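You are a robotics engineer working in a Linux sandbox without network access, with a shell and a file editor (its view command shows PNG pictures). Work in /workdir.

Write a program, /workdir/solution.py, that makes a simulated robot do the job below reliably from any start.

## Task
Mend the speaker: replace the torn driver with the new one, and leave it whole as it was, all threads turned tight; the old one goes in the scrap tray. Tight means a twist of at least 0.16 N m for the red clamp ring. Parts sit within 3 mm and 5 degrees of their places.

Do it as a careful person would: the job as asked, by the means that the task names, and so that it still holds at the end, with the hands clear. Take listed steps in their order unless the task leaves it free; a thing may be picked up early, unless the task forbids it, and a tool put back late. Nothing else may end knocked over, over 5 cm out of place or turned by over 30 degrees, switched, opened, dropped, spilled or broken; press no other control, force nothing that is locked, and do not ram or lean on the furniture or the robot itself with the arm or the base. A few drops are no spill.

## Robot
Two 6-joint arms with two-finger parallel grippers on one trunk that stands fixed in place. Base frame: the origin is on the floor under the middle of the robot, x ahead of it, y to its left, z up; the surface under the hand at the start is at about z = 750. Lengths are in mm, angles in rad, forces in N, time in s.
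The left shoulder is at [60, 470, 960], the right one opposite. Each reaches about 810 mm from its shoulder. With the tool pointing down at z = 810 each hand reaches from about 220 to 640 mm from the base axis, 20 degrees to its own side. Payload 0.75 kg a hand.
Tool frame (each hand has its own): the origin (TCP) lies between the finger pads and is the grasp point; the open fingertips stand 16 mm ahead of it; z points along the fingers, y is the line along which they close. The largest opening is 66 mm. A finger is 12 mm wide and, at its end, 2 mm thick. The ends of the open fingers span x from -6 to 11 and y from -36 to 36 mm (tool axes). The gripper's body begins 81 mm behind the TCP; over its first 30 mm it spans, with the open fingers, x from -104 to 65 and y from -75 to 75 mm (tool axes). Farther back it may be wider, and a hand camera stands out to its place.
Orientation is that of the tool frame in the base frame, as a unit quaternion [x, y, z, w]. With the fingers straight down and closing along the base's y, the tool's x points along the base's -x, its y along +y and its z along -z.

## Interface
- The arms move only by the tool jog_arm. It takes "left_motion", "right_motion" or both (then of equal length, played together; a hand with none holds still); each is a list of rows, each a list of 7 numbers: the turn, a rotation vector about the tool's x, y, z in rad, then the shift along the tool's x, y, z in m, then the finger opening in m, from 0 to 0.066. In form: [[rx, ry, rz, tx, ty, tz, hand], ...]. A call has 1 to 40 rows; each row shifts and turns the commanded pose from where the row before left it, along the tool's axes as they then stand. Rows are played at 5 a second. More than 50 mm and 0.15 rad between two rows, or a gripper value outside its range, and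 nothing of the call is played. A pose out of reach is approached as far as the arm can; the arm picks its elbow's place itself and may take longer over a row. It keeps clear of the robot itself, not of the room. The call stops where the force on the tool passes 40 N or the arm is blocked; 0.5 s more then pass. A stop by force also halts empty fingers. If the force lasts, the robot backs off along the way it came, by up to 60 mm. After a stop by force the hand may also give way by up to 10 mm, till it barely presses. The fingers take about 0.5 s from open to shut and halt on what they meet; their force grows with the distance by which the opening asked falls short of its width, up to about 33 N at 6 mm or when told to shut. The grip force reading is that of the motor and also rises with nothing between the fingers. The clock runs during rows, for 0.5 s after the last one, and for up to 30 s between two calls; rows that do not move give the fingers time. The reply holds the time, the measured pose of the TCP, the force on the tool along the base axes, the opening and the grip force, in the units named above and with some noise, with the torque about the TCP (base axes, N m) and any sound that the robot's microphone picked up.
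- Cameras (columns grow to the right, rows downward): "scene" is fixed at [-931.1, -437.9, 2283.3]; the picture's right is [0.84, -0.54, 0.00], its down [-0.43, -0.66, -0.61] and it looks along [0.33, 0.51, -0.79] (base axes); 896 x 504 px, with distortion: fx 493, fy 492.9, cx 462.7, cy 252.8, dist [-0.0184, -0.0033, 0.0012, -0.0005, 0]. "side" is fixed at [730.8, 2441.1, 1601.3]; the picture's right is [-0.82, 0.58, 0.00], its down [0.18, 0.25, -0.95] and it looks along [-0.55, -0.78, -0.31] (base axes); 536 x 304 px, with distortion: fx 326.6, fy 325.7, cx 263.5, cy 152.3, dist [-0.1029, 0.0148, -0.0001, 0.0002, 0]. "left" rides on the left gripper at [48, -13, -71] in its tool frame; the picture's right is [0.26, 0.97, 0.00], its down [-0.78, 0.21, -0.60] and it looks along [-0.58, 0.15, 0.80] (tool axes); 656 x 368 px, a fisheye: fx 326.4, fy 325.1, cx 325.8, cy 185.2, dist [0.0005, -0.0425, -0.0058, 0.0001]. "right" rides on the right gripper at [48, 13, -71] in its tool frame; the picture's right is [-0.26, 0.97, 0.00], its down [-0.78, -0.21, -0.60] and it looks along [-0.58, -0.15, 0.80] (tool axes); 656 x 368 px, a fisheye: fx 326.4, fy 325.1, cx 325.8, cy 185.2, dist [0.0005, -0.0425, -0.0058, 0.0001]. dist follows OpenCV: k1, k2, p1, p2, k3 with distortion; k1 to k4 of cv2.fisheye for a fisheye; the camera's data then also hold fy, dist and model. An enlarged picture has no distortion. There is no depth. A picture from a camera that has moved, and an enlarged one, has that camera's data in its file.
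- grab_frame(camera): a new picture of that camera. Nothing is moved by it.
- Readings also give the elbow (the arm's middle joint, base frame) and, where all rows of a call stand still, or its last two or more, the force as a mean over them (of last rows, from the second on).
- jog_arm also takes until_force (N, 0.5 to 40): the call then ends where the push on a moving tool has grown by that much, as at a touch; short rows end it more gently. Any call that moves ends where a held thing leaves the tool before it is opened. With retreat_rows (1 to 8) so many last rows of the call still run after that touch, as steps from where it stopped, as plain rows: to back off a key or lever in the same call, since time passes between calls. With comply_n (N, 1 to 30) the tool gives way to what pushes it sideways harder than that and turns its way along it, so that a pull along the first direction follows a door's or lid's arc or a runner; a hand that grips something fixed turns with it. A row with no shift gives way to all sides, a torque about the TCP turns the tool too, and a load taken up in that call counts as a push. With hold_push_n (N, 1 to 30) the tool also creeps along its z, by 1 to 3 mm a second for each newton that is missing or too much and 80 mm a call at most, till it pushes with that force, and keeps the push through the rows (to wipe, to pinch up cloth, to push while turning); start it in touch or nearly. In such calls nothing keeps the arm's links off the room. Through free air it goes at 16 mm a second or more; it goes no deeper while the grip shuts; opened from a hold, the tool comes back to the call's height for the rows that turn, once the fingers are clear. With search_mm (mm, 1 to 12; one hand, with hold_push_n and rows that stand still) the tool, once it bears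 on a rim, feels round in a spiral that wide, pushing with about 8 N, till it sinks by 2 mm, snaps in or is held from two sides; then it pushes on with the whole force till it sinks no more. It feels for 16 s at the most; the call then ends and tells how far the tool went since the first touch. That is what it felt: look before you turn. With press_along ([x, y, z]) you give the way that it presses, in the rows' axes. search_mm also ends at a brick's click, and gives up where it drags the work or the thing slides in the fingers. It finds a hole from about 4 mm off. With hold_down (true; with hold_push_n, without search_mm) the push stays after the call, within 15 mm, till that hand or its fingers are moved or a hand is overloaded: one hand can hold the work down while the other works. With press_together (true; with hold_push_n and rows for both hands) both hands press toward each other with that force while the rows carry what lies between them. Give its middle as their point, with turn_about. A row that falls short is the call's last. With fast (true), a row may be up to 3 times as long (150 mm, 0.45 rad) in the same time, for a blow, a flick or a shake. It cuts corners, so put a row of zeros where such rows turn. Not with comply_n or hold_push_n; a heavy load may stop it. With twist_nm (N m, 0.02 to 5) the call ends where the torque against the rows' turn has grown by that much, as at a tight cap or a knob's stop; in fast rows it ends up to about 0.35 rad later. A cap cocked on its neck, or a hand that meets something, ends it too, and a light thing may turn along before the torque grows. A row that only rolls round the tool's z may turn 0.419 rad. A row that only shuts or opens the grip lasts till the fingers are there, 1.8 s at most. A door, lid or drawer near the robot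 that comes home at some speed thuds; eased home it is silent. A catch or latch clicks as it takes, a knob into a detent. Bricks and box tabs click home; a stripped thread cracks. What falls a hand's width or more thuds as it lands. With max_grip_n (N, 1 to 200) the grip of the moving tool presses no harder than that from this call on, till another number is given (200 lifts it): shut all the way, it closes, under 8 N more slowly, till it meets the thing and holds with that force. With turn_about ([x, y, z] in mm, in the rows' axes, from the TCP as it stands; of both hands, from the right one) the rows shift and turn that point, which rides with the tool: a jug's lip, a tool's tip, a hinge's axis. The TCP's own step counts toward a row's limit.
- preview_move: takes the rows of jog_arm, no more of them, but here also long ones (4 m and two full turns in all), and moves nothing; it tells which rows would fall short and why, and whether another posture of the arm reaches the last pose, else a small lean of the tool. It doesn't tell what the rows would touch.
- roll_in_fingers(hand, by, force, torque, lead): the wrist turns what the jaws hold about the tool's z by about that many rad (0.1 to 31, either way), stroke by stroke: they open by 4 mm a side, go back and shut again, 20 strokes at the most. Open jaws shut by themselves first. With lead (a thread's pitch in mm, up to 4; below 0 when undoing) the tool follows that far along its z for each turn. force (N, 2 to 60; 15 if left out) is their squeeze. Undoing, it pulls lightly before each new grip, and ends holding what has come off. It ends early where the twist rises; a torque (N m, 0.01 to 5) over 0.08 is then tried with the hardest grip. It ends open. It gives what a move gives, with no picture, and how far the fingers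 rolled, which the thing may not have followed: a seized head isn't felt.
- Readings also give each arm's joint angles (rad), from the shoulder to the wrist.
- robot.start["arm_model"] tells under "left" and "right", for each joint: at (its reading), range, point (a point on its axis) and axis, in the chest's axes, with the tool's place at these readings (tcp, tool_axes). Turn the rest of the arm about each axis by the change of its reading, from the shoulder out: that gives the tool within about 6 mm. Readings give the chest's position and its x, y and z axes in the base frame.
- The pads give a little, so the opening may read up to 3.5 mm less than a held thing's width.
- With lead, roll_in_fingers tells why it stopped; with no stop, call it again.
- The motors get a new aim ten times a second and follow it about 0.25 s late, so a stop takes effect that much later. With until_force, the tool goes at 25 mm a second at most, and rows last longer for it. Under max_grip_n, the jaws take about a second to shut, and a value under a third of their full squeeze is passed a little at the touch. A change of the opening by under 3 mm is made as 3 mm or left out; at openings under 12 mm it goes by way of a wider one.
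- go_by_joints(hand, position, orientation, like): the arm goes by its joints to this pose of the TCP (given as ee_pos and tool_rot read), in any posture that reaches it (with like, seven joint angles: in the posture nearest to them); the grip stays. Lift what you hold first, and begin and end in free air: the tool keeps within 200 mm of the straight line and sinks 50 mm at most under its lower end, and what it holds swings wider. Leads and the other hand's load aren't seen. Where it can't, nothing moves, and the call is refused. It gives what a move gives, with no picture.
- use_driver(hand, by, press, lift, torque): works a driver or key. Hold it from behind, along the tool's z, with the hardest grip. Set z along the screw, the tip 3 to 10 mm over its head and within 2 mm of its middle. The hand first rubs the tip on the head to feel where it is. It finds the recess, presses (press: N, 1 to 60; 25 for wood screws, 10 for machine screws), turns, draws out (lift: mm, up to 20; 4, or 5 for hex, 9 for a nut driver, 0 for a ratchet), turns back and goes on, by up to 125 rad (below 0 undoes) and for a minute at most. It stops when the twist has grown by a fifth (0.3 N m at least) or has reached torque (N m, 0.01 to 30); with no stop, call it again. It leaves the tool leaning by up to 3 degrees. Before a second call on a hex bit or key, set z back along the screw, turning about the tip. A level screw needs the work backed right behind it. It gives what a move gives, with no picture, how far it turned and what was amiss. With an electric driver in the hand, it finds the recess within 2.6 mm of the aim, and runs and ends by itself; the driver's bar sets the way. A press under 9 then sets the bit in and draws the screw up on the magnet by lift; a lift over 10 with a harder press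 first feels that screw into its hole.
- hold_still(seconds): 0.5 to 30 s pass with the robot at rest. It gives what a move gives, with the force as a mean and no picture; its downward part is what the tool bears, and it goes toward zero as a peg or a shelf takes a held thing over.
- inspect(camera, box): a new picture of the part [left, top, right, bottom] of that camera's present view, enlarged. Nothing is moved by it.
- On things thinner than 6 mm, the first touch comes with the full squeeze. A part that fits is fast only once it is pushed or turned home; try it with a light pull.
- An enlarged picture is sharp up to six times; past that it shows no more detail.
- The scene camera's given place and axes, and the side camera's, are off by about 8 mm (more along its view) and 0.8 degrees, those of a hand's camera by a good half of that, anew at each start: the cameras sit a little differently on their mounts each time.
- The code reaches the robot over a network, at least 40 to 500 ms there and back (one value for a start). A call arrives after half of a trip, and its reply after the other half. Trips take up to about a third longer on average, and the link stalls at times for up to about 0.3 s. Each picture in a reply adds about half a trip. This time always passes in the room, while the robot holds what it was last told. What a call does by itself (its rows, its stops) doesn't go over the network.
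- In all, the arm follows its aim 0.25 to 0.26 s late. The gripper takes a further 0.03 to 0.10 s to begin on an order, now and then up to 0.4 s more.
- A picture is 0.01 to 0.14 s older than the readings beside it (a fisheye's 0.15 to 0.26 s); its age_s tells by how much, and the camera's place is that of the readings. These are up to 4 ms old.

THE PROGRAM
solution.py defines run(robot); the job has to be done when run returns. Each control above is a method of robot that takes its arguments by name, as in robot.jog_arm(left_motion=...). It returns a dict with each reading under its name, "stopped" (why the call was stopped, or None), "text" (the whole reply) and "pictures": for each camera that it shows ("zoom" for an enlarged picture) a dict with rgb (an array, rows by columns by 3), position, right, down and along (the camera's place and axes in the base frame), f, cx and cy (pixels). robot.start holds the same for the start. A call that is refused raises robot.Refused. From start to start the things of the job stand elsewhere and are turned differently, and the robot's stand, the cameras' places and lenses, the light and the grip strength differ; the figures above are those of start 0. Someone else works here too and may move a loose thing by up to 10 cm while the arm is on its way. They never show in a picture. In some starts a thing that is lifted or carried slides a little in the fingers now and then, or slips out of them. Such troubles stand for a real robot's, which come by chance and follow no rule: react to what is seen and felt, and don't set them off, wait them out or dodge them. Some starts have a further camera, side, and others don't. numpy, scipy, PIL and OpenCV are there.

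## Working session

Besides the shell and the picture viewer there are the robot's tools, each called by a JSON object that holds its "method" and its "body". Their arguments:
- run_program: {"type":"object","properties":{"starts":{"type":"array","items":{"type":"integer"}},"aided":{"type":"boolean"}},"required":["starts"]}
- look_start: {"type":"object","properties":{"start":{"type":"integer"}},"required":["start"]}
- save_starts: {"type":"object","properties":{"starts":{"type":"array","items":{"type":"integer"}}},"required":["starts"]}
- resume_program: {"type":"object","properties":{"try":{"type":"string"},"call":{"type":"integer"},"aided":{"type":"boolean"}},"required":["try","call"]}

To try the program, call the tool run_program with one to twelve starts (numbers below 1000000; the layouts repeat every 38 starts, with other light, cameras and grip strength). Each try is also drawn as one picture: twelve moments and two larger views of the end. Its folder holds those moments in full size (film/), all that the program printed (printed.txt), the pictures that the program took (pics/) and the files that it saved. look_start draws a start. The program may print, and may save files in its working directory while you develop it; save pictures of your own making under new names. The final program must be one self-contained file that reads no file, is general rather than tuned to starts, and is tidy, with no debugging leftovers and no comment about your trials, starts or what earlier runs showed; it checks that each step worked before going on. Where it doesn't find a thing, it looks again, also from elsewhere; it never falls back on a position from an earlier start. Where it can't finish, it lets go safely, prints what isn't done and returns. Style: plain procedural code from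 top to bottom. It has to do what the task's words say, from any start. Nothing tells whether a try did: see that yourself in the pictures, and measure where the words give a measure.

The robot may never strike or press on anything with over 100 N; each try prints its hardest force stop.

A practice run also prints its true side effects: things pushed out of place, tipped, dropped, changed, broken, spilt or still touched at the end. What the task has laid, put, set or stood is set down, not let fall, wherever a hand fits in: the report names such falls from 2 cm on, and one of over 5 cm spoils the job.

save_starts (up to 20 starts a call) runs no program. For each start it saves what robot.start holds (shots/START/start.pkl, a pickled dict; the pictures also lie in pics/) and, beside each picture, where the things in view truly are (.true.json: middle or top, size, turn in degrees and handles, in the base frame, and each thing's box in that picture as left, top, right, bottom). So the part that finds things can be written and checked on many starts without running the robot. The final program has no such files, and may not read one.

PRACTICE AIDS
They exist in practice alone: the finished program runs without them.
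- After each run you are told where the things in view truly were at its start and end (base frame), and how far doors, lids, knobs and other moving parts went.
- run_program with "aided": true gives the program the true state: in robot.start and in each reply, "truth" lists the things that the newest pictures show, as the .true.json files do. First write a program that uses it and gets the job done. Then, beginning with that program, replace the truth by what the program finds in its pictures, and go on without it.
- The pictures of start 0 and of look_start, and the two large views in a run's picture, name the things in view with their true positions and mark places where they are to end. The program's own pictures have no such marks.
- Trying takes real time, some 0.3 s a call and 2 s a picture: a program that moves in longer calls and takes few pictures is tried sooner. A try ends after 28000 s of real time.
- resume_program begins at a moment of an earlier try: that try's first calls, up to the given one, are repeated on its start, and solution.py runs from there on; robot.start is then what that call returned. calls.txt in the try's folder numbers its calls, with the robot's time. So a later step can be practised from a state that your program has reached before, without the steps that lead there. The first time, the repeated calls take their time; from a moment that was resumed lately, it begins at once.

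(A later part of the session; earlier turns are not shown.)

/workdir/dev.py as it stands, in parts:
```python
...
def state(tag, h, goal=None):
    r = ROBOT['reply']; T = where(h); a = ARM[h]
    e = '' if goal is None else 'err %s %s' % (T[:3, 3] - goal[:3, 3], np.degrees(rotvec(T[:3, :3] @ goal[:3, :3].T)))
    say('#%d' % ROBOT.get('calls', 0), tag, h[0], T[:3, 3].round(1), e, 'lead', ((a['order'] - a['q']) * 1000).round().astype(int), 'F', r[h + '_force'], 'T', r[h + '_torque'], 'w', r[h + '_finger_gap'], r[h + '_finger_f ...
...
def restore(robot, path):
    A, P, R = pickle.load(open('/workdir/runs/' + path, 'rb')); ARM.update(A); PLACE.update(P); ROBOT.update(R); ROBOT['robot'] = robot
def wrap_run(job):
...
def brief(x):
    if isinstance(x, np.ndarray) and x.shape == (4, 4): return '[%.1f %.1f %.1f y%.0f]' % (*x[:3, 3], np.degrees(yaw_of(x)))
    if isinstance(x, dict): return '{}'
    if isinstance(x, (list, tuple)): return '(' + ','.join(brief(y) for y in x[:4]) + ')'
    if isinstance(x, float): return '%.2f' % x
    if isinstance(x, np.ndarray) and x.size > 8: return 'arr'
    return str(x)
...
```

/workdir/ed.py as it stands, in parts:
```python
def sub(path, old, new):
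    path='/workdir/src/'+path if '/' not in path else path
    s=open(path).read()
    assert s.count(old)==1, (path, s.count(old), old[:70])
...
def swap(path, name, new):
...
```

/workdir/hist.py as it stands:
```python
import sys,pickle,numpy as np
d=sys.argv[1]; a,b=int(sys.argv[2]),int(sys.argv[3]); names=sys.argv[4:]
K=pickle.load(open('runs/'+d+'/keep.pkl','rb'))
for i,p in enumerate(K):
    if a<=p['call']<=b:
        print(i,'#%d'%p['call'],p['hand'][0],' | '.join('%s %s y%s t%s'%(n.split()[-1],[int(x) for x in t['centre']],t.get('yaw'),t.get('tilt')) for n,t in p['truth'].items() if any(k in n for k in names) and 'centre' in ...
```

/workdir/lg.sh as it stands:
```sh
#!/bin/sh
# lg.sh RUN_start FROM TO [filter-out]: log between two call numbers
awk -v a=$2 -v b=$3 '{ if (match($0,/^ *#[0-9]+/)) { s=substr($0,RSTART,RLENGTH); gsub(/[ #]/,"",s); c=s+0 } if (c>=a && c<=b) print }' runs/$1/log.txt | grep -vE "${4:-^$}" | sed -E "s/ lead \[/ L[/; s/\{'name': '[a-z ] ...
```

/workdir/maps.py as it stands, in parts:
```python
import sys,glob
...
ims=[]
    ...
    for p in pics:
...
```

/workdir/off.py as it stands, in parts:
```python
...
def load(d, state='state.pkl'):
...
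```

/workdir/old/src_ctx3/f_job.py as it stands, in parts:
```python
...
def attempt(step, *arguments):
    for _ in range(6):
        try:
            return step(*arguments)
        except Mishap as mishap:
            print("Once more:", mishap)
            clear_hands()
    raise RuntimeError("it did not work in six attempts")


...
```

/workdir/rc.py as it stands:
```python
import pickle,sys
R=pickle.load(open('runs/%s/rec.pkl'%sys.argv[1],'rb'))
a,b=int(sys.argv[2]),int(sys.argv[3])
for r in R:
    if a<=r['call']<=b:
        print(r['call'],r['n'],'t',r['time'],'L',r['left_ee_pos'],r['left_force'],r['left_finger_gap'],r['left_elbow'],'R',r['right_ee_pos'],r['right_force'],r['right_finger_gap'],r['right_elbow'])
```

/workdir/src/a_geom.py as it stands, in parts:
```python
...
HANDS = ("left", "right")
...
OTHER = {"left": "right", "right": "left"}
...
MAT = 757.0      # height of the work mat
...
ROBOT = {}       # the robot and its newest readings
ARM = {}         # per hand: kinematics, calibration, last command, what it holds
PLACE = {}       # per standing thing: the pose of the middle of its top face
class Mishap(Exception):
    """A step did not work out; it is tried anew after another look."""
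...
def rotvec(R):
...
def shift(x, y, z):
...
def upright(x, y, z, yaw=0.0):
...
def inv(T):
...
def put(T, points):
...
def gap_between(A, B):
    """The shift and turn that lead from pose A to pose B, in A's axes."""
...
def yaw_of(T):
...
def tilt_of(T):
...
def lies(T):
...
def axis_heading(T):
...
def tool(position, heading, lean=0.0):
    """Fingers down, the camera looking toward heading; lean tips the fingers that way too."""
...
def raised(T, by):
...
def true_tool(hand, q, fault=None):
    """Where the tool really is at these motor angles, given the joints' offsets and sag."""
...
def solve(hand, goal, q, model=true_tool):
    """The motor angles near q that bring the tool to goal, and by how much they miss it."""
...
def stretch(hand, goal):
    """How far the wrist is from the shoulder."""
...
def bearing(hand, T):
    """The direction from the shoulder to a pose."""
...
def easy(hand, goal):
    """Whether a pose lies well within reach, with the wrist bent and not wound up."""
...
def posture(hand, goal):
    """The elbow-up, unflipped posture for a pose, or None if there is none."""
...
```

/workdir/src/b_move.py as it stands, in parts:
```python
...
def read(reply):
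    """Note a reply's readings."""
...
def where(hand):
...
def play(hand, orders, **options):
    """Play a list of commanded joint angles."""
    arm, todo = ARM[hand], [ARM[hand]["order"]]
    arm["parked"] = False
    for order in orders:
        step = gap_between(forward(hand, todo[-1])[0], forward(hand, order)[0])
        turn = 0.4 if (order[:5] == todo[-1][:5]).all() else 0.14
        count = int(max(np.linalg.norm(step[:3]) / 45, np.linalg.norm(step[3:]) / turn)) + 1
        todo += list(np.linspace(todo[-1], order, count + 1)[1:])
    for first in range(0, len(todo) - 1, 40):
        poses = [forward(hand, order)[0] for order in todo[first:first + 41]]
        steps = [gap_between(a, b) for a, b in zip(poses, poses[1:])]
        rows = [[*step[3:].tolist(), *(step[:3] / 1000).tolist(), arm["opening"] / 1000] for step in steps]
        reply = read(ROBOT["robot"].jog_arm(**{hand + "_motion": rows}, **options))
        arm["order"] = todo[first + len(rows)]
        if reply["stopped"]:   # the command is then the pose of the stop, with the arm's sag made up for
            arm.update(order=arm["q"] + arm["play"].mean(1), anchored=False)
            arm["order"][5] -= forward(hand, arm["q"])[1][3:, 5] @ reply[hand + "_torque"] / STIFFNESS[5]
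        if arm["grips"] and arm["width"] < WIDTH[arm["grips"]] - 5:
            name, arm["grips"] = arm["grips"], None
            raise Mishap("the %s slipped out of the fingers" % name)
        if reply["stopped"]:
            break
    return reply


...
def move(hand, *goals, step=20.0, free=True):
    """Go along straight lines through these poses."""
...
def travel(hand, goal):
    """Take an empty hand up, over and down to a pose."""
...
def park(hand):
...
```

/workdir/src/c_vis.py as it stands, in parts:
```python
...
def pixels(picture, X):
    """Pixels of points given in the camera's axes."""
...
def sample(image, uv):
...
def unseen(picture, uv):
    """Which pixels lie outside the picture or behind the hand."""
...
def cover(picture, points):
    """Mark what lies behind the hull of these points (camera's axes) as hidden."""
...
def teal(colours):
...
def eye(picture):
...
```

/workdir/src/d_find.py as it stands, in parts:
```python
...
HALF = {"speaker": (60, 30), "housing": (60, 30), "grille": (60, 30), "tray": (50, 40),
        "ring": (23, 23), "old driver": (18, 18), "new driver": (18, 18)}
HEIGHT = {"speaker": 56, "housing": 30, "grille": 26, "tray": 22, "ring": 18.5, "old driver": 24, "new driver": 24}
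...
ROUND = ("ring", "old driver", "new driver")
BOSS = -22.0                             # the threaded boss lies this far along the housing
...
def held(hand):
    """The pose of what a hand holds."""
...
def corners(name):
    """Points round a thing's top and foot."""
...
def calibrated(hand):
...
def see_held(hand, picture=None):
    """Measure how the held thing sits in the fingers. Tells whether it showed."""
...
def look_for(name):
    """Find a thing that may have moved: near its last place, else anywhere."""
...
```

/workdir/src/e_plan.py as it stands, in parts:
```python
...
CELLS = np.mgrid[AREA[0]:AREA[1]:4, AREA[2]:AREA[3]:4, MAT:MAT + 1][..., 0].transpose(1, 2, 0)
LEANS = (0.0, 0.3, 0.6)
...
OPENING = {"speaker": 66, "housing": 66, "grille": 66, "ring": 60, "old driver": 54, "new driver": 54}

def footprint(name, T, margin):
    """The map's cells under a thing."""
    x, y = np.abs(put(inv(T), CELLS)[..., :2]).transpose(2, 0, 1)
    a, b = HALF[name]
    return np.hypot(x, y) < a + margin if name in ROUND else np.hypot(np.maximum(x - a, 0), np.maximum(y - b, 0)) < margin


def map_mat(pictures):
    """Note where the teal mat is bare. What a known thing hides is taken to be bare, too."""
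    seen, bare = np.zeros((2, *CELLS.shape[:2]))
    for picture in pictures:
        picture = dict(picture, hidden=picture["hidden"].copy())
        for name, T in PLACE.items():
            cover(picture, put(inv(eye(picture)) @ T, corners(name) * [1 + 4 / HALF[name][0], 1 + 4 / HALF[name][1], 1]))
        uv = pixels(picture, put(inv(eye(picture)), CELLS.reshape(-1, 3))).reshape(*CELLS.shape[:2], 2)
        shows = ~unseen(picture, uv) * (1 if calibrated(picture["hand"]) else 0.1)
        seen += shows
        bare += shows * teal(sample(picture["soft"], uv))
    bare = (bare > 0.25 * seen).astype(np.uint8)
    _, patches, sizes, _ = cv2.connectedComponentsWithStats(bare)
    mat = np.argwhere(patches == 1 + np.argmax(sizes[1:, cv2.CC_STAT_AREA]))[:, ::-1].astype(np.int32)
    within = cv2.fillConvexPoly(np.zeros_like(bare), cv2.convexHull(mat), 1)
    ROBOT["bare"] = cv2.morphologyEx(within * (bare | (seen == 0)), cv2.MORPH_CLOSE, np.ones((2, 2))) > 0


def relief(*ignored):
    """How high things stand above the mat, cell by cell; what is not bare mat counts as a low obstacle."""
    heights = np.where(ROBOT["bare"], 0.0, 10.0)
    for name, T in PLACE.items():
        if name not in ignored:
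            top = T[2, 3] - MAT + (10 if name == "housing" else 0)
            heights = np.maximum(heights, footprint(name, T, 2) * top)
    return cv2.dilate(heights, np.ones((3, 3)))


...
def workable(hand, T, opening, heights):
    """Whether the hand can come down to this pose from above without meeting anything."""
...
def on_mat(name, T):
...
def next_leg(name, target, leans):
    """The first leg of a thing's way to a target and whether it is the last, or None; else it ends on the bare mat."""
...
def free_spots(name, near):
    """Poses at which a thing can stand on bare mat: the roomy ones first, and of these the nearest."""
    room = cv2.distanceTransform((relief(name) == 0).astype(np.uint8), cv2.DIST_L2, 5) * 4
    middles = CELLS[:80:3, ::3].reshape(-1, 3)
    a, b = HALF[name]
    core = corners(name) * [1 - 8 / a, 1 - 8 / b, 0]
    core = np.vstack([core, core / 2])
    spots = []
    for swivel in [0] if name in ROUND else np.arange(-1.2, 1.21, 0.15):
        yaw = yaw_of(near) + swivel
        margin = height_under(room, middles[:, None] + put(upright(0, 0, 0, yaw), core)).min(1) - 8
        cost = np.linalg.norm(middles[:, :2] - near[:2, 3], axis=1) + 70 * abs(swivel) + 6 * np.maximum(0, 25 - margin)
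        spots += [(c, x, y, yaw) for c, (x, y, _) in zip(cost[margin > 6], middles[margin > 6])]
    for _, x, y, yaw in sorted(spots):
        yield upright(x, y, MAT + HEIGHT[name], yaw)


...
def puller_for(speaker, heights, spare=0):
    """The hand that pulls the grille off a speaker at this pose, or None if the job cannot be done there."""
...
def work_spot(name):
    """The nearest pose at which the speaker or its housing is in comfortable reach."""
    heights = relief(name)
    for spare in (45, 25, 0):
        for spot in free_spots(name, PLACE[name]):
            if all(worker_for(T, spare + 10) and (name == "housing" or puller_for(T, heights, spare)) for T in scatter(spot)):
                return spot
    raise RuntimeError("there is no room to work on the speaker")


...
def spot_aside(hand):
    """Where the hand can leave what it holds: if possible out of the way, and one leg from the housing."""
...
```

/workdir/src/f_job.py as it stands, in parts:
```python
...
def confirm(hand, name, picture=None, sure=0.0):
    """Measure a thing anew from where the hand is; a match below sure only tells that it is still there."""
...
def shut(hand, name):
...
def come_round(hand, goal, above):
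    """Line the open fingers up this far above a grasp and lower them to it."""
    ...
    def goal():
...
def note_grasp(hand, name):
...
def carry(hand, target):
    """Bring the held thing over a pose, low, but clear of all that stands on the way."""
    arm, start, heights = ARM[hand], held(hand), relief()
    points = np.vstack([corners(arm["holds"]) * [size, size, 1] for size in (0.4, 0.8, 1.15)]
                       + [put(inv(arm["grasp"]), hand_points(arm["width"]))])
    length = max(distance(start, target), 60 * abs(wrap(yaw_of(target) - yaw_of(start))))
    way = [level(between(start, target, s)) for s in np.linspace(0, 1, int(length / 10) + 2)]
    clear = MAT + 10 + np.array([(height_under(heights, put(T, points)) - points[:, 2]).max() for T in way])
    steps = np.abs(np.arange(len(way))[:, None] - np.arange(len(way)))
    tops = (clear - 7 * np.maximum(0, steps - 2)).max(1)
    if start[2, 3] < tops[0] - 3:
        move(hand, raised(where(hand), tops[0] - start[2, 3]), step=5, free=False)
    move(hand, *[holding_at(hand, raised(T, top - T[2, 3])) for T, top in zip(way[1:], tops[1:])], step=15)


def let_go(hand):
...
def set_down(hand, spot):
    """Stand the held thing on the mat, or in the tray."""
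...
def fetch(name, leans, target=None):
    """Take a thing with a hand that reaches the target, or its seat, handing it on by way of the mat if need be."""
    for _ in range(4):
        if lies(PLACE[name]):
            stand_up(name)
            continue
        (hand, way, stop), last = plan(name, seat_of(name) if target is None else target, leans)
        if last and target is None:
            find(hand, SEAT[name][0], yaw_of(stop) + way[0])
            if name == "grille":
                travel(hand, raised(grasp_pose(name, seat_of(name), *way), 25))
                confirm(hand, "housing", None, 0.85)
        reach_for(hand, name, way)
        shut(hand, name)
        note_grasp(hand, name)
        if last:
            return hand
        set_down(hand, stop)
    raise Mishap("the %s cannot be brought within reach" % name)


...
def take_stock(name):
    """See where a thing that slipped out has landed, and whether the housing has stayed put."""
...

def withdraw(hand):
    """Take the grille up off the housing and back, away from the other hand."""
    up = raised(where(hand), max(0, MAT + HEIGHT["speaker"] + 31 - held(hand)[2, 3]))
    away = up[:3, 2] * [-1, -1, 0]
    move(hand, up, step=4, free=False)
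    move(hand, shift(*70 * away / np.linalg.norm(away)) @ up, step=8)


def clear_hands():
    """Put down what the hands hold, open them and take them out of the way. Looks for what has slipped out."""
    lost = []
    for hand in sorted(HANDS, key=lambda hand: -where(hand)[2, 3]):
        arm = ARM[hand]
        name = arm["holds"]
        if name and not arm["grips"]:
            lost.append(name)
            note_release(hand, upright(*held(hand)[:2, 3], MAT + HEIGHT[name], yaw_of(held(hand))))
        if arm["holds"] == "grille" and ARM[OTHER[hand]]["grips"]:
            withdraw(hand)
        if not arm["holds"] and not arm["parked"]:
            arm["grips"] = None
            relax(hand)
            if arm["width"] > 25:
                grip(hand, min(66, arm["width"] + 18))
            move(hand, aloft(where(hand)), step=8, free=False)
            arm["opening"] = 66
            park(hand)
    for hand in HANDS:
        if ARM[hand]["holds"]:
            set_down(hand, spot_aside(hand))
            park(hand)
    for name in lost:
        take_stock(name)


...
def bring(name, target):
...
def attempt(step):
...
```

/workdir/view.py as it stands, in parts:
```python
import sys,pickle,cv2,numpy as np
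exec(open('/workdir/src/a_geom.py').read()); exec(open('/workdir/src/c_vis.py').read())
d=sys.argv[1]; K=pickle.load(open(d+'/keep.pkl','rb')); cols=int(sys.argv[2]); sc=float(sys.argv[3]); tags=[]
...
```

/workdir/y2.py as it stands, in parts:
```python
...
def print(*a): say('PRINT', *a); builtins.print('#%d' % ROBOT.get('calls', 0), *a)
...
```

View /tmp/m.png

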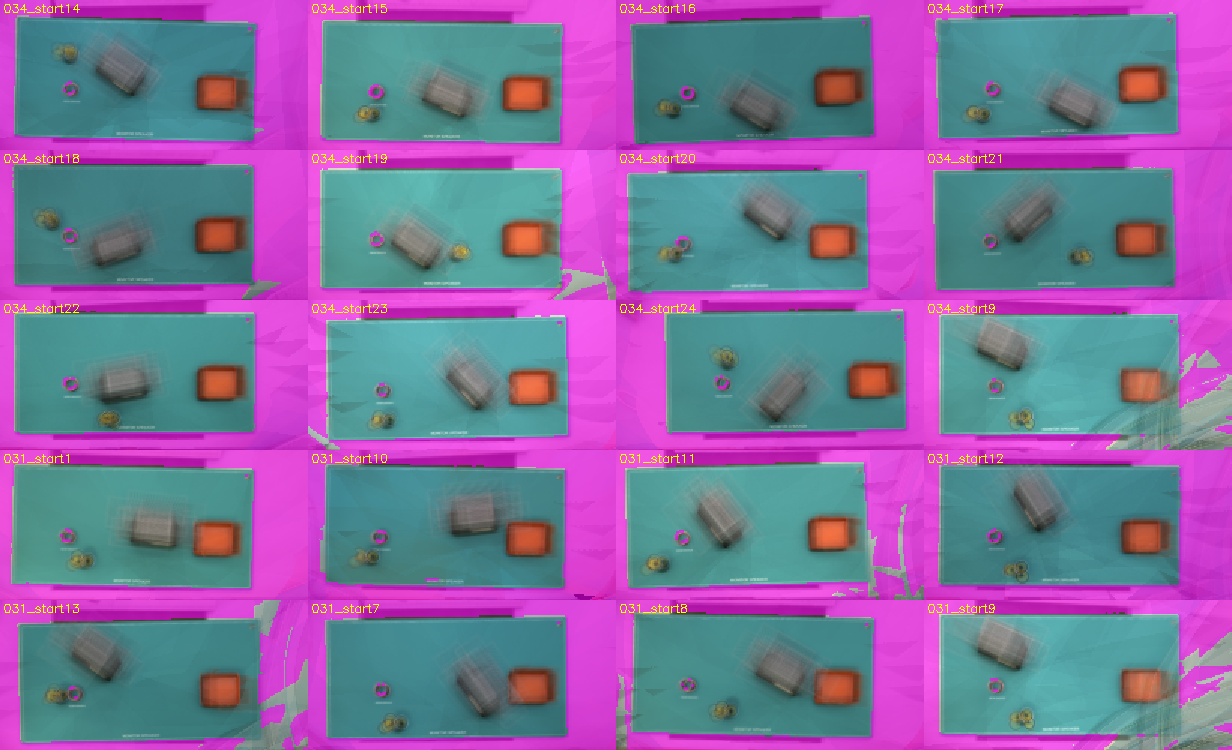

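```bash
cd /workdir && cp -r src old/src_ctx7 && cat ed.py && python3 - <<'E'
from ed import *
swap('e_plan.py','map_mat','''def map_mat(pictures):
    """Note where the teal mat is bare of its pink holder and all else. What a known thing hides is taken to be bare."""
    seen, green, pink = np.zeros((3, *CELLS.shape[:2]))
    for picture in pictures:
        picture = dict(picture, hidden=picture["hidden"].copy())
        for name, T in PLACE.items():
            cover(picture, put(inv(eye(picture)) @ T, corners(name) * [1 + 4 / HALF[name][0], 1 + 4 / HALF[name][1], 1]))
        uv = pixels(picture, put(inv(eye(picture)), CELLS.reshape(-1, 3))).reshape(*CELLS.shape[:2], 2)
        colours, shows = sample(picture["soft"], uv), ~unseen(picture, uv) * (1 if calibrated(picture["hand"]) else 0.1)
        seen += shows
        green += shows * teal(colours)
        pink += shows * (colours[..., 0] > 1.15 * colours[..., 1:].max(2))
    surely = cv2.morphologyEx(np.uint8(green > 0.6 * seen), cv2.MORPH_OPEN, np.ones((7, 7)))
    _, patches, sizes, _ = cv2.connectedComponentsWithStats(surely)
    mat = np.argwhere(sizes[patches, cv2.CC_STAT_AREA] * surely > 600)[:, ::-1].astype(np.int32)
    within = cv2.fillConvexPoly(np.zeros_like(surely), cv2.convexHull(mat), 1)
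    bare = cv2.morphologyEx(within * (green >= 0.25 * seen), cv2.MORPH_CLOSE, np.ones((3, 3))) > 0
    ROBOT["bare"] = bare & (cv2.morphologyEx(np.uint8(pink > 0.25 * seen), cv2.MORPH_CLOSE, np.ones((7, 7))) == 0)
''')
E
timeout 300 python3 maps.py 1
```

```text
def sub(path, old, new):
    path='/workdir/src/'+path if '/' not in path else path
    s=open(path).read()
    assert s.count(old)==1, (path, s.count(old), old[:70])
    open(path,'w').write(s.replace(old,new))
def swap(path, name, new):
    "replace a top-level function"
    import re
    path='/workdir/src/'+path
    s=open(path).read()
    m=re.search(r'^def %s\(.*?(?=^\S|\Z)(?<=\n)' % name + '', s[s.index('def %s('%name):].replace('def %s('%name,'def %s('%name,1), re.S|re.M) if False else None
    a=s.index('\ndef %s('%name)+1
    m=re.search(r'\n\n\n(?=\S)', s[a:])
    b=a+m.end() if m else len(s)
    new=new.strip('\n')
    open(path,'w').write(s[:a]+(new+('\n\n\n' if m else '\n') if new else '')+s[b:])
```

View /tmp/m.png

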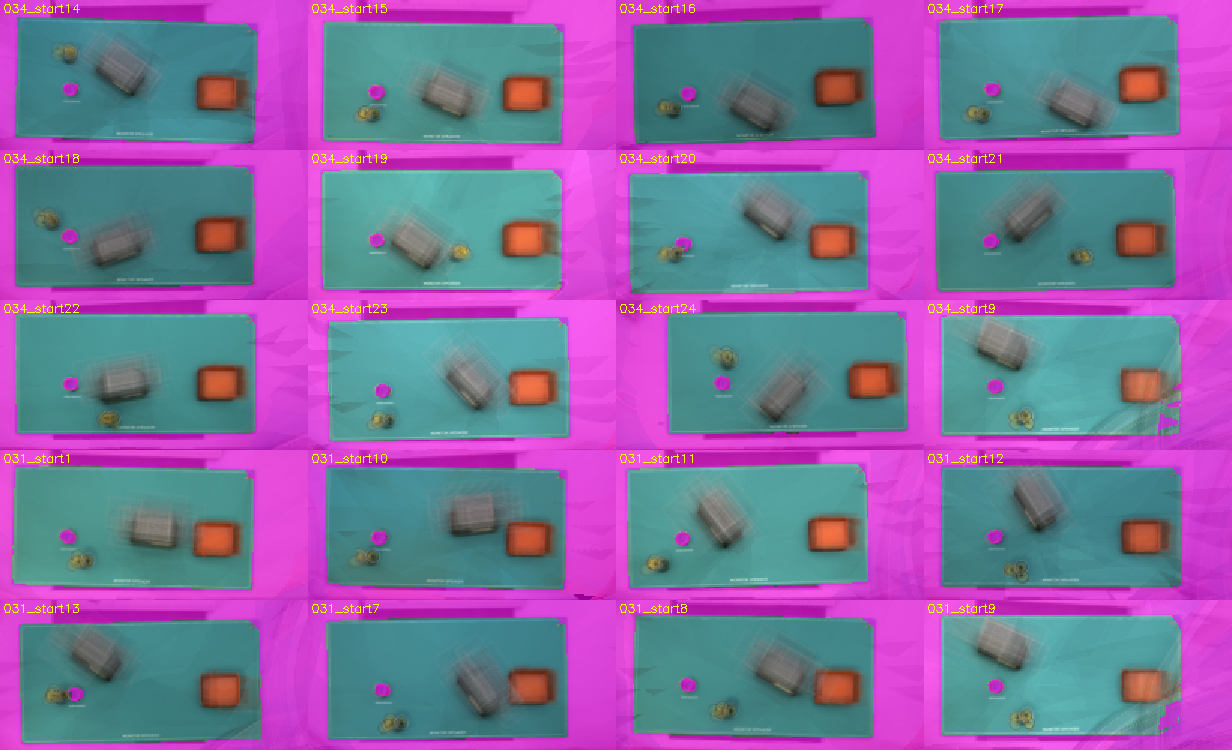

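```bash
cd /workdir && W=170 ./lg.sh 034_start21 285 299 'jog_arm None' | head -40; python3 hist.py 034_start21 280 300 housing new ring grille; timeout 100 python3 - <<'E'
exec(open('/workdir/off.py').read())
R,K=load('runs/034_start21')
for n,T in PLACE.items(): print(n,brief(T),np.degrees(tilt_of(T)).round(),np.degrees(axis_heading(T)).round())
print([ (i,p['call']) for i,p in enumerate(K) if 285<=p['call']<=300])
E
```

```text
#285 t626 >> fit_in left 15 0
#285 t626 >>> carry left [385.2 105.1 808.0 y19]
#286 moved l [323.4 9.3 816.7] err [ -1.34 2.55 -10.38] [ 0.98 0.61 -0.06] L[ -4 -58 -29 -9 14 1] F [-0.2, 0.0, -6.6] T [-0.31, -0.07, 0.0] w 34.3 32.7
 #287 jog_arm stopped in row 8 (left hand): the held thing left the tool; the commanded pose is now the measured one ['stopped in row 8 (left hand): the held thing left t
PRINT Once more: the new driver slipped out of the fingers
#287 t632 > clear_hands
#289 moved l [353. 55. 858.6] err [-1.96 1.28 -6.38] [0.58 0.51 0.26] L[ -6 -48 -33 -9 16 -6] F [-0.3, 0.9, -6.9] T [-0.27, -0.14, 0.0] w 0.0 22.8
#289 t636 >> anchor left
#291 t642 >> take_stock new driver
#291 t642 >>> look_for new driver
 detect new driver pic 73 0.92 1.00 [332.0 71.1 777.7 y77] moved [-16.31 19.54 -3.34]
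 see new driver 0.92 true [331.0, 58.0, 772.0] top [749.0, 796.0] yaw -128.0 tilt 67 | err [ 1.05 13.15] 24.7
#293 t648 >>> look_for housing
 detect housing pic 74 0.96 1.00 [388.5 83.6 789.1 y-81] moved [-0.21 0.15 0.08]
 see housing 0.96 true [391.0, 80.0, 777.0] top [757.0, 797.0] yaw -82.0 tilt 0 | err [-2.46 3.58] 0.8
#295 t654 > insert_new_driver
#295 t654 >> stand_up new driver
#295 t654 >>> look_for new driver
 detect new driver pic 75 0.95 1.00 [332.3 71.7 777.2 y77] moved [ 0.66 -0.16 0.32]
 see new driver 0.94 true [331.0, 58.0, 772.0] top [749.0, 796.0] yaw -128.0 tilt 67 | err [ 1.33 13.66] 24.6
PRINT Once more: no hand can take the new driver as it lies
#298 t666 > clear_hands
71 #281 l housing [391, 80, 777] y-82.0 t0 | driver [323, 6, 769] y15.0 t0 | grille [342, 233, 770] y-90.0 t0 | ring [480, 101, 766] y-78.0 t0
72 #285 l housing [391, 80, 777] y-82.0 t0 | driver [323, 7, 769] y15.0 t0 | grille [342, 233, 770] y-90.0 t0 | ring [480, 101, 766] y-78.0 t0
73 #293 l housing [391, 80, 777] y-82.0 t0 | driver [331, 58, 772] y-128.0 t67 | grille [342, 233, 770] y-90.0 t0 | ring [480, 101, 766] y-78.0 t0
74 #295 l housing [391, 80, 777] y-82.0 t0 | driver [331, 58, 772] y-128.0 t67 | grille [342, 233, 770] y-90.0 t0 | ring [480, 101, 766] y-78.0 t0
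75 #298 r housing [391, 80, 777] y-82.0 t0 | driver [331, 58, 772] y-128.0 t67 | grille [342, 233, 770] y-90.0 t0 | ring [480, 101, 766] y-78.0 t0
tray [407.2 -202.4 780.8 y-89] 0.0 0.0
housing [388.5 83.6 789.1 y-81] 0.0 0.0
grille [337.6 233.9 784.4 y-90] 0.0 -0.0
ring [478.4 104.6 776.2 y124] 0.0 0.0
old driver [407.3 -202.3 788.6 y-118] 0.0 -0.0
new driver [332.2 71.8 776.7 y77] 67.0 77.0
[(72, 285), (73, 293), (74, 295), (75, 298)]
```

```bash
cd /workdir && python3 hist.py 034_start18 196 220 housing torn | cut -c1-120; W=150 ./lg.sh 034_start18 196 215 'jog_arm None|moved [lr]|settled|detect'
```

```text
51 #201 r housing [385, 72, 777] y-87.0 t0 | driver [336, -31, 769] y-100.0 t0
52 #203 r housing [385, 72, 777] y-87.0 t0 | driver [336, -31, 769] y-100.0 t0
53 #206 r housing [385, 72, 777] y-87.0 t0 | driver [354, -101, 769] y-101.0 t0
54 #212 r housing [385, 72, 777] y-87.0 t0 | driver [354, -101, 769] y-101.0 t0
55 #214 r housing [385, 72, 777] y-87.0 t0 | driver [354, -101, 769] y-101.0 t0
56 #220 r housing [385, 72, 777] y-87.0 t0 | driver [354, -101, 769] y-101.0 t0
#196 grip 54 l [335.6 -31.6 790.7] L[ -2 -25 -19 5 11 -3] F [-3.8, 7.7, -1.3] T [-0.24, -0.11, 0.02] w 54.3 0.1
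#197 t422 >> next_leg old driver [417.2 -212.3 785.0 y-90] (0.00,0.30,0.60)
#197 << next_leg = ((right,(2.74,0.00,0),[417.2 -212.3 785.0 y-121]),True)
#197 t422 >> find right tray 0.62
 see tray 1.0 true [418.0, -215.0, 768.0] top [757.0, 779.0] yaw -90.0 tilt 0 | err [-0.93 2.11] 0.0
#201 t434 >> reach_for right old driver (2.74,0.00,0)
#201 t434 >>> find right old driver 1.02
 see old driver 1.0 true [336.0, -31.0, 769.0] top [757.0, 781.0] yaw -100.0 tilt 0 | err [-1.85 0.89] 1.4
 see old driver 0.0 true [354.0, -101.0, 769.0] top [757.0, 781.0] yaw -101.0 tilt 0 | err [-19.85 70.89] 2.4
PRINT Once more: the old driver is not where it was
#206 t442 > clear_hands
#208 grip 66 r [336.4 -27.8 820.5] L[ -2 -25 -4 3 -3 -1] F [-3.5, -5.3, -1.4] T [0.1, 0.04, -0.03] w 66.0 0.1
#210 t453 > scrap_old_driver
#210 t453 >> next_leg old driver [417.1 -212.9 785.2 y-90] (0.00,0.30,0.60)
#210 << next_leg = ((right,(2.73,0.00,0),[417.1 -212.9 785.2 y-121]),True)
#210 t453 >> find right tray 0.62
 see tray 1.0 true [418.0, -215.0, 768.0] top [757.0, 779.0] yaw -90.0 tilt 0 | err [-0.94 2.17] 0.1
#212 t456 >> reach_for right old driver (2.73,0.00,0)
#212 t456 >>> find right old driver 1.01
 see old driver 1.0 true [354.0, -101.0, 769.0] top [757.0, 781.0] yaw -101.0 tilt 0 | err [-2.07 1.75] 2.4
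PRINT Once more: the old driver has moved
#214 t460 > clear_hands
```

```bash
cd /workdir && python3 - <<'E'
from ed import *
swap('a_geom.py','solve','''def solve(hand, goal, q):
    """The motor angles near q that bring the tool nearest to goal, and by how much they miss it."""
    scale, damping, least = np.array([1, 1, 1, 200, 200, 200]), 4.0, np.inf
    low, high = ARM[hand]["range"].T
    for _ in range(40):
        T, J = true_tool(hand, np.array(q))
        miss = scale * np.r_[goal[:3, 3] - T[:3, 3], rotvec(goal[:3, :3] @ T[:3, :3].T)]
        if np.linalg.norm(miss) < least:
            J = J * scale[:, None]
            best, least, normal, pull, damping = np.array(q), np.linalg.norm(miss), J.T @ J, J.T @ miss, max(4, damping / 3)
        else:
            damping *= 10
        if least < 0.01:
            break
        step = np.linalg.solve(normal + damping * np.eye(6), pull)
        q = np.clip(best + step * min(1, 0.4 / (np.abs(step).max() + 1e-9)), low + 0.03, high - 0.03)
    return best, least
''')
sub('b_move.py','''        if reply["stopped"]:   # the command is then the pose of the stop, with the arm's sag made up for
            arm.update(order=arm["q"] + arm["play"].mean(1), anchored=False)
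''','''        if reply["stopped"]:   # each arm's command is then its pose at the stop, with its sag made up for
            for each in ARM.values():
                each.update(order=each["q"] + each["play"].mean(1), anchored=False)
''')
swap('e_plan.py','footprint','''def footprint(name, T, margin):
    """The map's cells under a thing."""
    middle = upright(*put(T, [0, 0, -HEIGHT[name] / 2]), yaw_of(T))
    x, y = np.abs(put(inv(middle), CELLS)[..., :2]).transpose(2, 0, 1)
    a, b = HALF[name]
    return np.hypot(x, y) < a + margin if name in ROUND else np.hypot(np.maximum(x - a, 0), np.maximum(y - b, 0)) < margin
''')
swap('e_plan.py','relief','''def relief(*ignored):
    """How high things stand above the mat, cell by cell; what is not bare mat counts as a low obstacle."""
    heights = np.where(ROBOT["bare"], 0.0, 10.0)
    shapes = [(name, T) for name, T in PLACE.items() if name not in ignored]
    shapes += [("ring", T @ shift(BOSS, 0, 10)) for name, T in shapes if name == "housing"]   # the bare boss
    for name, T in shapes:
        heights = np.maximum(heights, footprint(name, T, 2) * (put(T, corners(name))[:, 2].max() - MAT))
    return cv2.dilate(heights, np.ones((3, 3)))
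''')
sub('e_plan.py','''    room = cv2.distanceTransform((relief(name) == 0).astype(np.uint8), cv2.DIST_L2, 5) * 4
''','''    free = relief(name) == 0
    for other in ROBOT["fallen"] & set(PLACE) - {name}:
        free &= ~footprint(other, PLACE[other], 30)
    room = cv2.distanceTransform(np.uint8(free), cv2.DIST_L2, 5) * 4
''')
sub('e_plan.py','''    """The nearest pose at which the speaker or its housing is in comfortable reach."""''','''    """The nearest pose at which a thing is in comfortable reach; the speaker, of both hands."""''')
sub('e_plan.py','''(name == "housing" or puller_for(T, heights, spare))''','''(name != "speaker" or puller_for(T, heights, spare))''')
sub('e_plan.py','''    raise RuntimeError("there is no room to work on the speaker")''','''    raise RuntimeError("there is no room on the mat for the %s" % name)''')
sub('f_job.py','''    clear = MAT + 10 + np.array(''','''    margin = 18 if arm["holds"] in ("speaker", "housing") else 10   # the arm sags under these
    clear = MAT + margin + np.array(''')
swap('f_job.py','withdraw','''def withdraw(hand):
    """Take the grille up off the housing, then over the ring and away from the other hand."""
    for _ in range(3):
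        lift = MAT + HEIGHT["speaker"] + 31 - held(hand)[2, 3]
        if lift > 3:
            move(hand, raised(where(hand), lift), step=4, free=False)
    start = raised(where(hand), max(0, MAT + HEIGHT["speaker"] + 46 - held(hand)[2, 3]))
    away = start[:3, 2] * [-1, -1, 0] / np.linalg.norm(start[:2, 2])
    move(hand, shift(*10 * away) @ start, shift(*70 * away) @ start, step=6)
''')
sub('f_job.py','''        if not arm["holds"] and not arm["parked"]:
            arm["grips"] = None
''','''        if not arm["holds"] and not arm["parked"]:
            arm.update(grips=None, anchored=False)
''')
sub('f_job.py','''        if ARM[hand]["holds"]:
            set_down(hand, spot_aside(hand))
''','''        if ARM[hand]["holds"]:
            see_held(hand)
            set_down(hand, spot_aside(hand))
''')
swap('f_job.py','stand_up','''def make_room(name):
    """Move a loose neighbour away from a thing that has fallen beside it."""
    around = footprint(name, PLACE[name], 28)
    for other, T in PLACE.items():
        if other not in (name, "tray") and on_mat(other, T) and not lies(T) and (around & footprint(other, T, 1)).any():
            return bring(other, work_spot(other))
    raise Mishap("no hand can take the %s as it lies" % name)


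def stand_up(name):
    """Take a driver that lies on its side by its flange, tip the hand the other way and stand it on the mat."""
    def at_flange(T, heading, lean):
        return tool(put(T, [0, 0, -4.7]), heading, lean) @ shift(-4, 0, -11)

    def pick(turn, lean):
        return at_flange(PLACE[name], axis_heading(PLACE[name]) + turn, lean)

    def ways():
        for opening, (turn, lean), hand in product((54, 45), ((0, -0.25), (np.pi, 0.65), (0, 0), (np.pi, 0.4)), HANDS):
            if workable(hand, pick(turn, lean), opening, heights):
                upright_lean = np.clip(lean + np.cos(turn) * tilt_of(PLACE[name]), -0.55, 0.95)
                for spot, swivel in product(free_spots(name, PLACE[name]), (0, 0.7, -0.7, 1.4, -1.4, 2.1, -2.1)):
                    end = at_flange(spot, bearing(hand, spot) + swivel, upright_lean)
                    if workable(hand, end, OPENING[name], heights):
                        yield hand, opening, (turn, lean), end

    look_for(name)
    if not lies(PLACE[name]):
        return
    heights = relief(name)
    hand, opening, way, end = next(ways(), [None] * 4)
    if not hand:
        return make_room(name)
    park(OTHER[hand])
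    ARM[hand]["opening"] = opening
    travel(hand, pick(*way) @ shift(0, 0, -60))
    confirm(hand, name, None, 0.7)
    come_round(hand, pick(*way), 32)
    shut(hand, name)
    note_grasp(hand, name)
    travel(hand, raised(end, 12))
    move(hand, raised(end, -5), step=2.5, free=False)
    let_go(hand)
    take_stock(name)
''')
E
grep -n "solve(.*model\|solve(hand" src/*.py | cut -c1-140; cat plan_test.py | head -50
```

```text
src/a_geom.py:157:def solve(hand, goal, q):
src/a_geom.py:205:    q, miss = solve(hand, goal, seed)
src/b_move.py:110:            path.append(solve(hand, between(T, goal, k / count), path[-1])[0])
src/b_move.py:164:    q = solve(hand, gate, arm["q"])[0]
exec(open('/workdir/off.py').read())
import json,time
say=lambda *a:None
for s in range(38):
    st=pickle.load(open('shots/%d/start.pkl'%s,'rb'))
    class R: start=st
    set_up(R)
    tr={}
    for f in glob.glob('shots/%d/pics/*.true.json'%s):
        j=json.load(open(f)); j=j if isinstance(j,list) else j.get('things',j)
        for t in j: tr[t['name']]=t
    g=lambda n,z: upright(*tr[n]['centre'][:2],z,np.radians(tr[n]['yaw']))
    PLACE.update({'speaker':g('grey speaker grille',813),'new driver':g('new driver',781),'tray':g('scrap tray',779)})
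    B=g('teal kit board',757); x,y=np.abs(put(inv(B),CELLS)[...,:2]).transpose(2,0,1)
    ROBOT['bare']=(x<318)&(y<158)&(np.hypot(*(CELLS[...,:2]-B[:2,3]-[-20,160]).transpose(2,0,1))>21)
    t0=time.time(); S=PLACE['speaker']; out=[brief(S)]
    try:
        if not puller_for(S,relief('speaker'),20):
            W=work_spot('speaker'); leg,last=next_leg('speaker',W,LEANS); out+=['MOVE',brief(W),leg[0][0],'%.1f %d'%leg[1][1:],last]; PLACE['speaker']=W
            back=next_leg('speaker',S,LEANS); out+=['back',back and back[1]]
        p=puller_for(PLACE['speaker'],relief('speaker'),20)
        out+=['pull',p and p[0],[int(stretch(h,T)) for h,T in pull_poses(PLACE['speaker'],p or 'left').items()],'work',worker_for(PLACE['speaker'])[0]]
        H=PLACE['housing']=raised(PLACE.pop('speaker'),-26); PLACE['old driver']=seat_of('new driver')
        for n,ls in (('old driver',LEANS),('new driver',LEANS[:1])):
            for k in range(3):
                leg,last=next_leg(n,seat_of(n),ls); out+=[n[0]+leg[0][0]]; PLACE[n]=leg[2]
                if last: break
    except Exception as e: out+=['ERR',repr(e)]
    print(s,*out,'%.0fs'%(time.time()-t0))
```

```bash
cd /workdir && python3 - <<'E'
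from ed import *
sub('f_job.py','''    for _ in range(4):
        if lies(PLACE[name]):''','''    for _ in range(6):
        if lies(PLACE[name]):''')
E
timeout 500 python3 - <<'E'
exec(open('/workdir/off.py').read())
R,K=load('runs/034_start21')
rng=np.random.default_rng(0); n=ok=0
for i in range(3000):
    h=HANDS[i%2]; T=tool((rng.uniform(250,600),rng.uniform(-350,350),rng.uniform(790,1050)),rng.uniform(-3.1,3.1),rng.uniform(-.55,.95))
    if easy(h,T): n+=1; ok+=posture(h,T) is not None
print(n,ok)
q=posture('right',tool((470,110,800),np.radians(69),0.8)); 
for l in (0.8,0.7,0.6,0.5):
    G=tool((478,120,795),np.radians(69),l); q,m=solve('right',G,q); print(l,round(stretch('right',G)),round(m,1),gap_between(G,true_tool('right',q)[0]))
print(ROBOT['fallen']); W=work_spot('housing'); print(brief(W), next_leg('housing',W,LEANS)[0][:2])
h=relief('new driver')
for o in (54,45):
  print([int(workable(hd,tool(put(PLACE['new driver'],[0,0,-4.7]),axis_heading(PLACE['new driver'])+t,l)@shift(-4,0,-11),o,h)) for (t,l),hd in product(((0, -0.25), (np.pi, 0.65), (0, 0), (np.pi, 0.4)),HANDS)])
E
timeout 400 python3 plan_test.py | awk '{print $1, $(NF-5), $(NF-4), $(NF-3), $(NF-2), $(NF-1), $NF}' | tr '\n' ';' | cut -c1-1500; tail -2 runs/034_start21/calls.txt
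```

```text
953 953
0.8 586 0.0 [ 0.  0.  0.  0.  0. -0.]
0.7 599 6.6 [ 0.82  1.61 -5.72  0.01 -0.01  0.  ]
0.6 614 16.0 [ 8.28  2.93 -8.65  0.01 -0.05 -0.  ]
0.5 631 26.9 [ 14.43   4.78 -13.4    0.01  -0.09  -0.01]
{'new driver'}
[478.0 224.0 787.0 y-81] ('left', (0, 0.3, -14))
[0, 0, 0, 0, 0, 0, 0, 0]
[0, 0, 0, 0, 0, 0, 0, 0]
0 l ol or nl nl 1s;1 work r or nl nr 1s;2 work l ol or nl 2s;3 work l ol or nl 3s;4 work r or nl nr 1s;5 work r or nl nr 1s;6 work r or nl nr 1s;7 work r or nl nr 1s;8 work r or nl nr 1s;9 work r or nl nr 2s;10 work r or nl nr 1s;11 work l ol or nl 3s;12 work r or nl nr 2s;13 work l ol or nl 3s;14 work l ol or nl 3s;15 work r or nl nr 1s;16 work l ol or nl 2s;17 work r or nl nr 1s;18 work l ol or nl 3s;19 l ol or nl nl 1s;20 work r or nl nr 2s;21 l ol or nl nl 3s;22 work r or nl nr 1s;23 work r or nl nr 1s;24 work r or nl nr 0s;25 work r or nl nr 1s;26 work l ol or nl 4s;27 work r or nl nr 2s;28 work r or nl nr 1s;29 work l ol or nl 1s;30 work r or nl nr 1s;31 work l ol or nl 2s;32 work l ol or nl 3s;33 533] work r or nr 0s;34 work l ol or nl 3s;35 work r or nl nr 1s;36 work l ol or nl 3s;37 work l ol or nl 2s;
349 850.8 s jog_arm
350 858.4 s jog_arm
```

```bash
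cd /workdir && cat build.sh && cat > y9.py <<'E'
def _job(robot):
    restore(robot, '034_start21/state.pkl'); read(robot.start)
    for arm in ARM.values(): arm['anchored'] = False
    for step in (insert_new_driver, refit_ring, refit_grille, return_speaker, clear_hands): attempt(step)
    print('done')
run = wrap_run(_job)
E
./build.sh y9.py
```

```text
#!/bin/sh
# dev build: sources + dev helpers + given experiment files
cat src/[a-f]_*.py dev.py "$@" > solution.py
```

{"method": "resume_program", "body": {"try": "034_start21", "call": 350, "aided": true}}

```text
start 21: the program ran to its end; ended at 1318 s after 220 calls; force stops 0; side effects: none; picture: runs/035_start21/film.png
truly, at the start (base frame, mm): black speaker housing middle [464.0, 77.0, 777.0], turned -49.0 degrees; new driver middle [364.0, -50.0, 769.0], turned 9.0 degrees; grey speaker grille middle [464.0, 77.0, 800.0], turned -49.0 degrees; scrap top [407.0, -206.0, 761.0], turned -90.0 degrees; scrap tray middle [407.0, -206.0, 768.0], turned -90.0 degrees; teal kit board middle [436.0, 4.0, 758.0], turned -90.0 degrees
truly, at the end (base frame, mm): black speaker housing middle [466.0, 77.0, 777.0], turned -49.0 degrees; grey speaker grille middle [466.0, 77.0, 800.0], turned -49.0 degrees; torn driver middle [408.0, -205.0, 773.0], turned -115.0 degrees; scrap top [408.0, -205.0, 761.0], turned -90.0 degrees; scrap tray middle [408.0, -205.0, 768.0], turned -90.0 degrees; teal kit board middle [436.0, 4.0, 758.0], turned -90.0 degrees; yellow cloth middle [704.0, 422.0, 772.0], its own corners [[594.0, 391.0, 751.0], [718.0, 385.0, 751.0], [748.0, 502.0, 751.0], [675.0, 368.0, 772.0]], 18% lying open
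truly, parts that move: spares box lid turns from 90 (shut) to 0 (open) degrees: -0 at the start, -0 to -0 on the way, -0 at the end
done
```

```bash
cd /workdir && cat runs/035_start21/printed.txt | head; timeout 100 python3 st.py 035; W=170 ./lg.sh 035_start21 0 410 'jog_arm None|settled|detect' | head -64
```

```text
done
035_start21  tight [] snap grip [] noheld 0 nodet 0
 see new driver 0.91 true [331.0, 58.0, 772.0] top [749.0, 796.0] yaw -128.0 tilt 67 | err [ 1.29 13.23] 24.5
 see housing 1.0 true [391.0, 80.0, 777.0] top [757.0, 797.0] yaw -82.0 tilt 0 | err [-2.21 3.81] 0.8
 see housing 0.94 true [391.0, 80.0, 777.0] top [757.0, 797.0] yaw -82.0 tilt 0 | err [-1.77 3.91] 0.7
 see housing 0.84 true [408.0, 89.0, 777.0] top [757.0, 797.0] yaw -65.0 tilt 0 | err [-2.34 3.26] 0.9
 see new driver 0.93 true [331.0, 58.0, 772.0] top [749.0, 796.0] yaw -128.0 tilt 67 | err [ 1.68 13.87] 24.4
 see new driver 0.91 true [331.0, 58.0, 772.0] top [749.0, 796.0] yaw -128.0 tilt 67 | err [ 1.05 11.62] 24.5
 see new driver 1.0 true [323.0, 65.0, 769.0] top [757.0, 781.0] yaw -168.0 tilt 0 | err [-1.4 2.31] 11.1
 see housing 0.84 true [408.0, 89.0, 777.0] top [757.0, 797.0] yaw -65.0 tilt 0 | err [-2.09 3.15] 0.9
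 see housing 0.83 true [408.0, 89.0, 777.0] top [757.0, 797.0] yaw -65.0 tilt 0 | err [-2.27 3.62] 1.0
 see new driver 1.0 true [323.0, 65.0, 769.0] top [757.0, 781.0] yaw -168.0 tilt 0 | err [-1.27 2.28] 11.1
 see new driver 0.97 true [323.0, 65.0, 769.0] top [757.0, 781.0] yaw -168.0 tilt 0 | err [-0.84 2.35] 11.1
 see housing 0.97 true [408.0, 89.0, 777.0] top [757.0, 797.0] yaw -65.0 tilt 0 | err [-2.28 3.35] 0.9
 see housing 0.83 true [408.0, 89.0, 777.0] top [757.0, 797.0] yaw -65.0 tilt 0 | err [-2.05 3.41] 1.0
 see new driver 1.0 true [399.0, 108.0, 794.0] top [782.0, 806.0] yaw -158.0 tilt 0 | err [-2.19 3.52] 11.3
 see housing 0.83 true [408.0, 89.0, 777.0] top [757.0, 797.0] yaw -65.0 tilt 0 | err [-2.3 3.46] 1.0
 see ring 0.95 true [480.0, 101.0, 766.0] top [757.0, 776.0] yaw -78.0 tilt 0 | err [-2.95 3.17] 22.3
 see ring 0.90 true [480.0, 101.0, 766.0] top [757.0, 776.0] yaw -78.0 tilt 0 | err [-2.55 2.85] 22.3
 see housing 0.73 true [408.0, 89.0, 777.0] top [757.0, 797.0] yaw -65.0 tilt 0 | err [-2.42 2.49] 1.0
 see ring 0.87 true [398.0, 110.0, 803.0] top [794.0, 812.0] yaw 80.0 tilt 0 | err [-1.19 0.9 ] 38.8
 see ring 0.92 true [396.0, 110.0, 802.0] top [793.0, 811.0] yaw 132.0 tilt 0 | err [-0.97 0.88] -13.2
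 see ring 0.91 true [394.0, 110.0, 801.0] top [791.0, 810.0] yaw 179.0 tilt 0 | err [-1.58 0.71] -60.2
```

```bash
cd /workdir && ./build.sh y2.py
```

```text
(no output)
```

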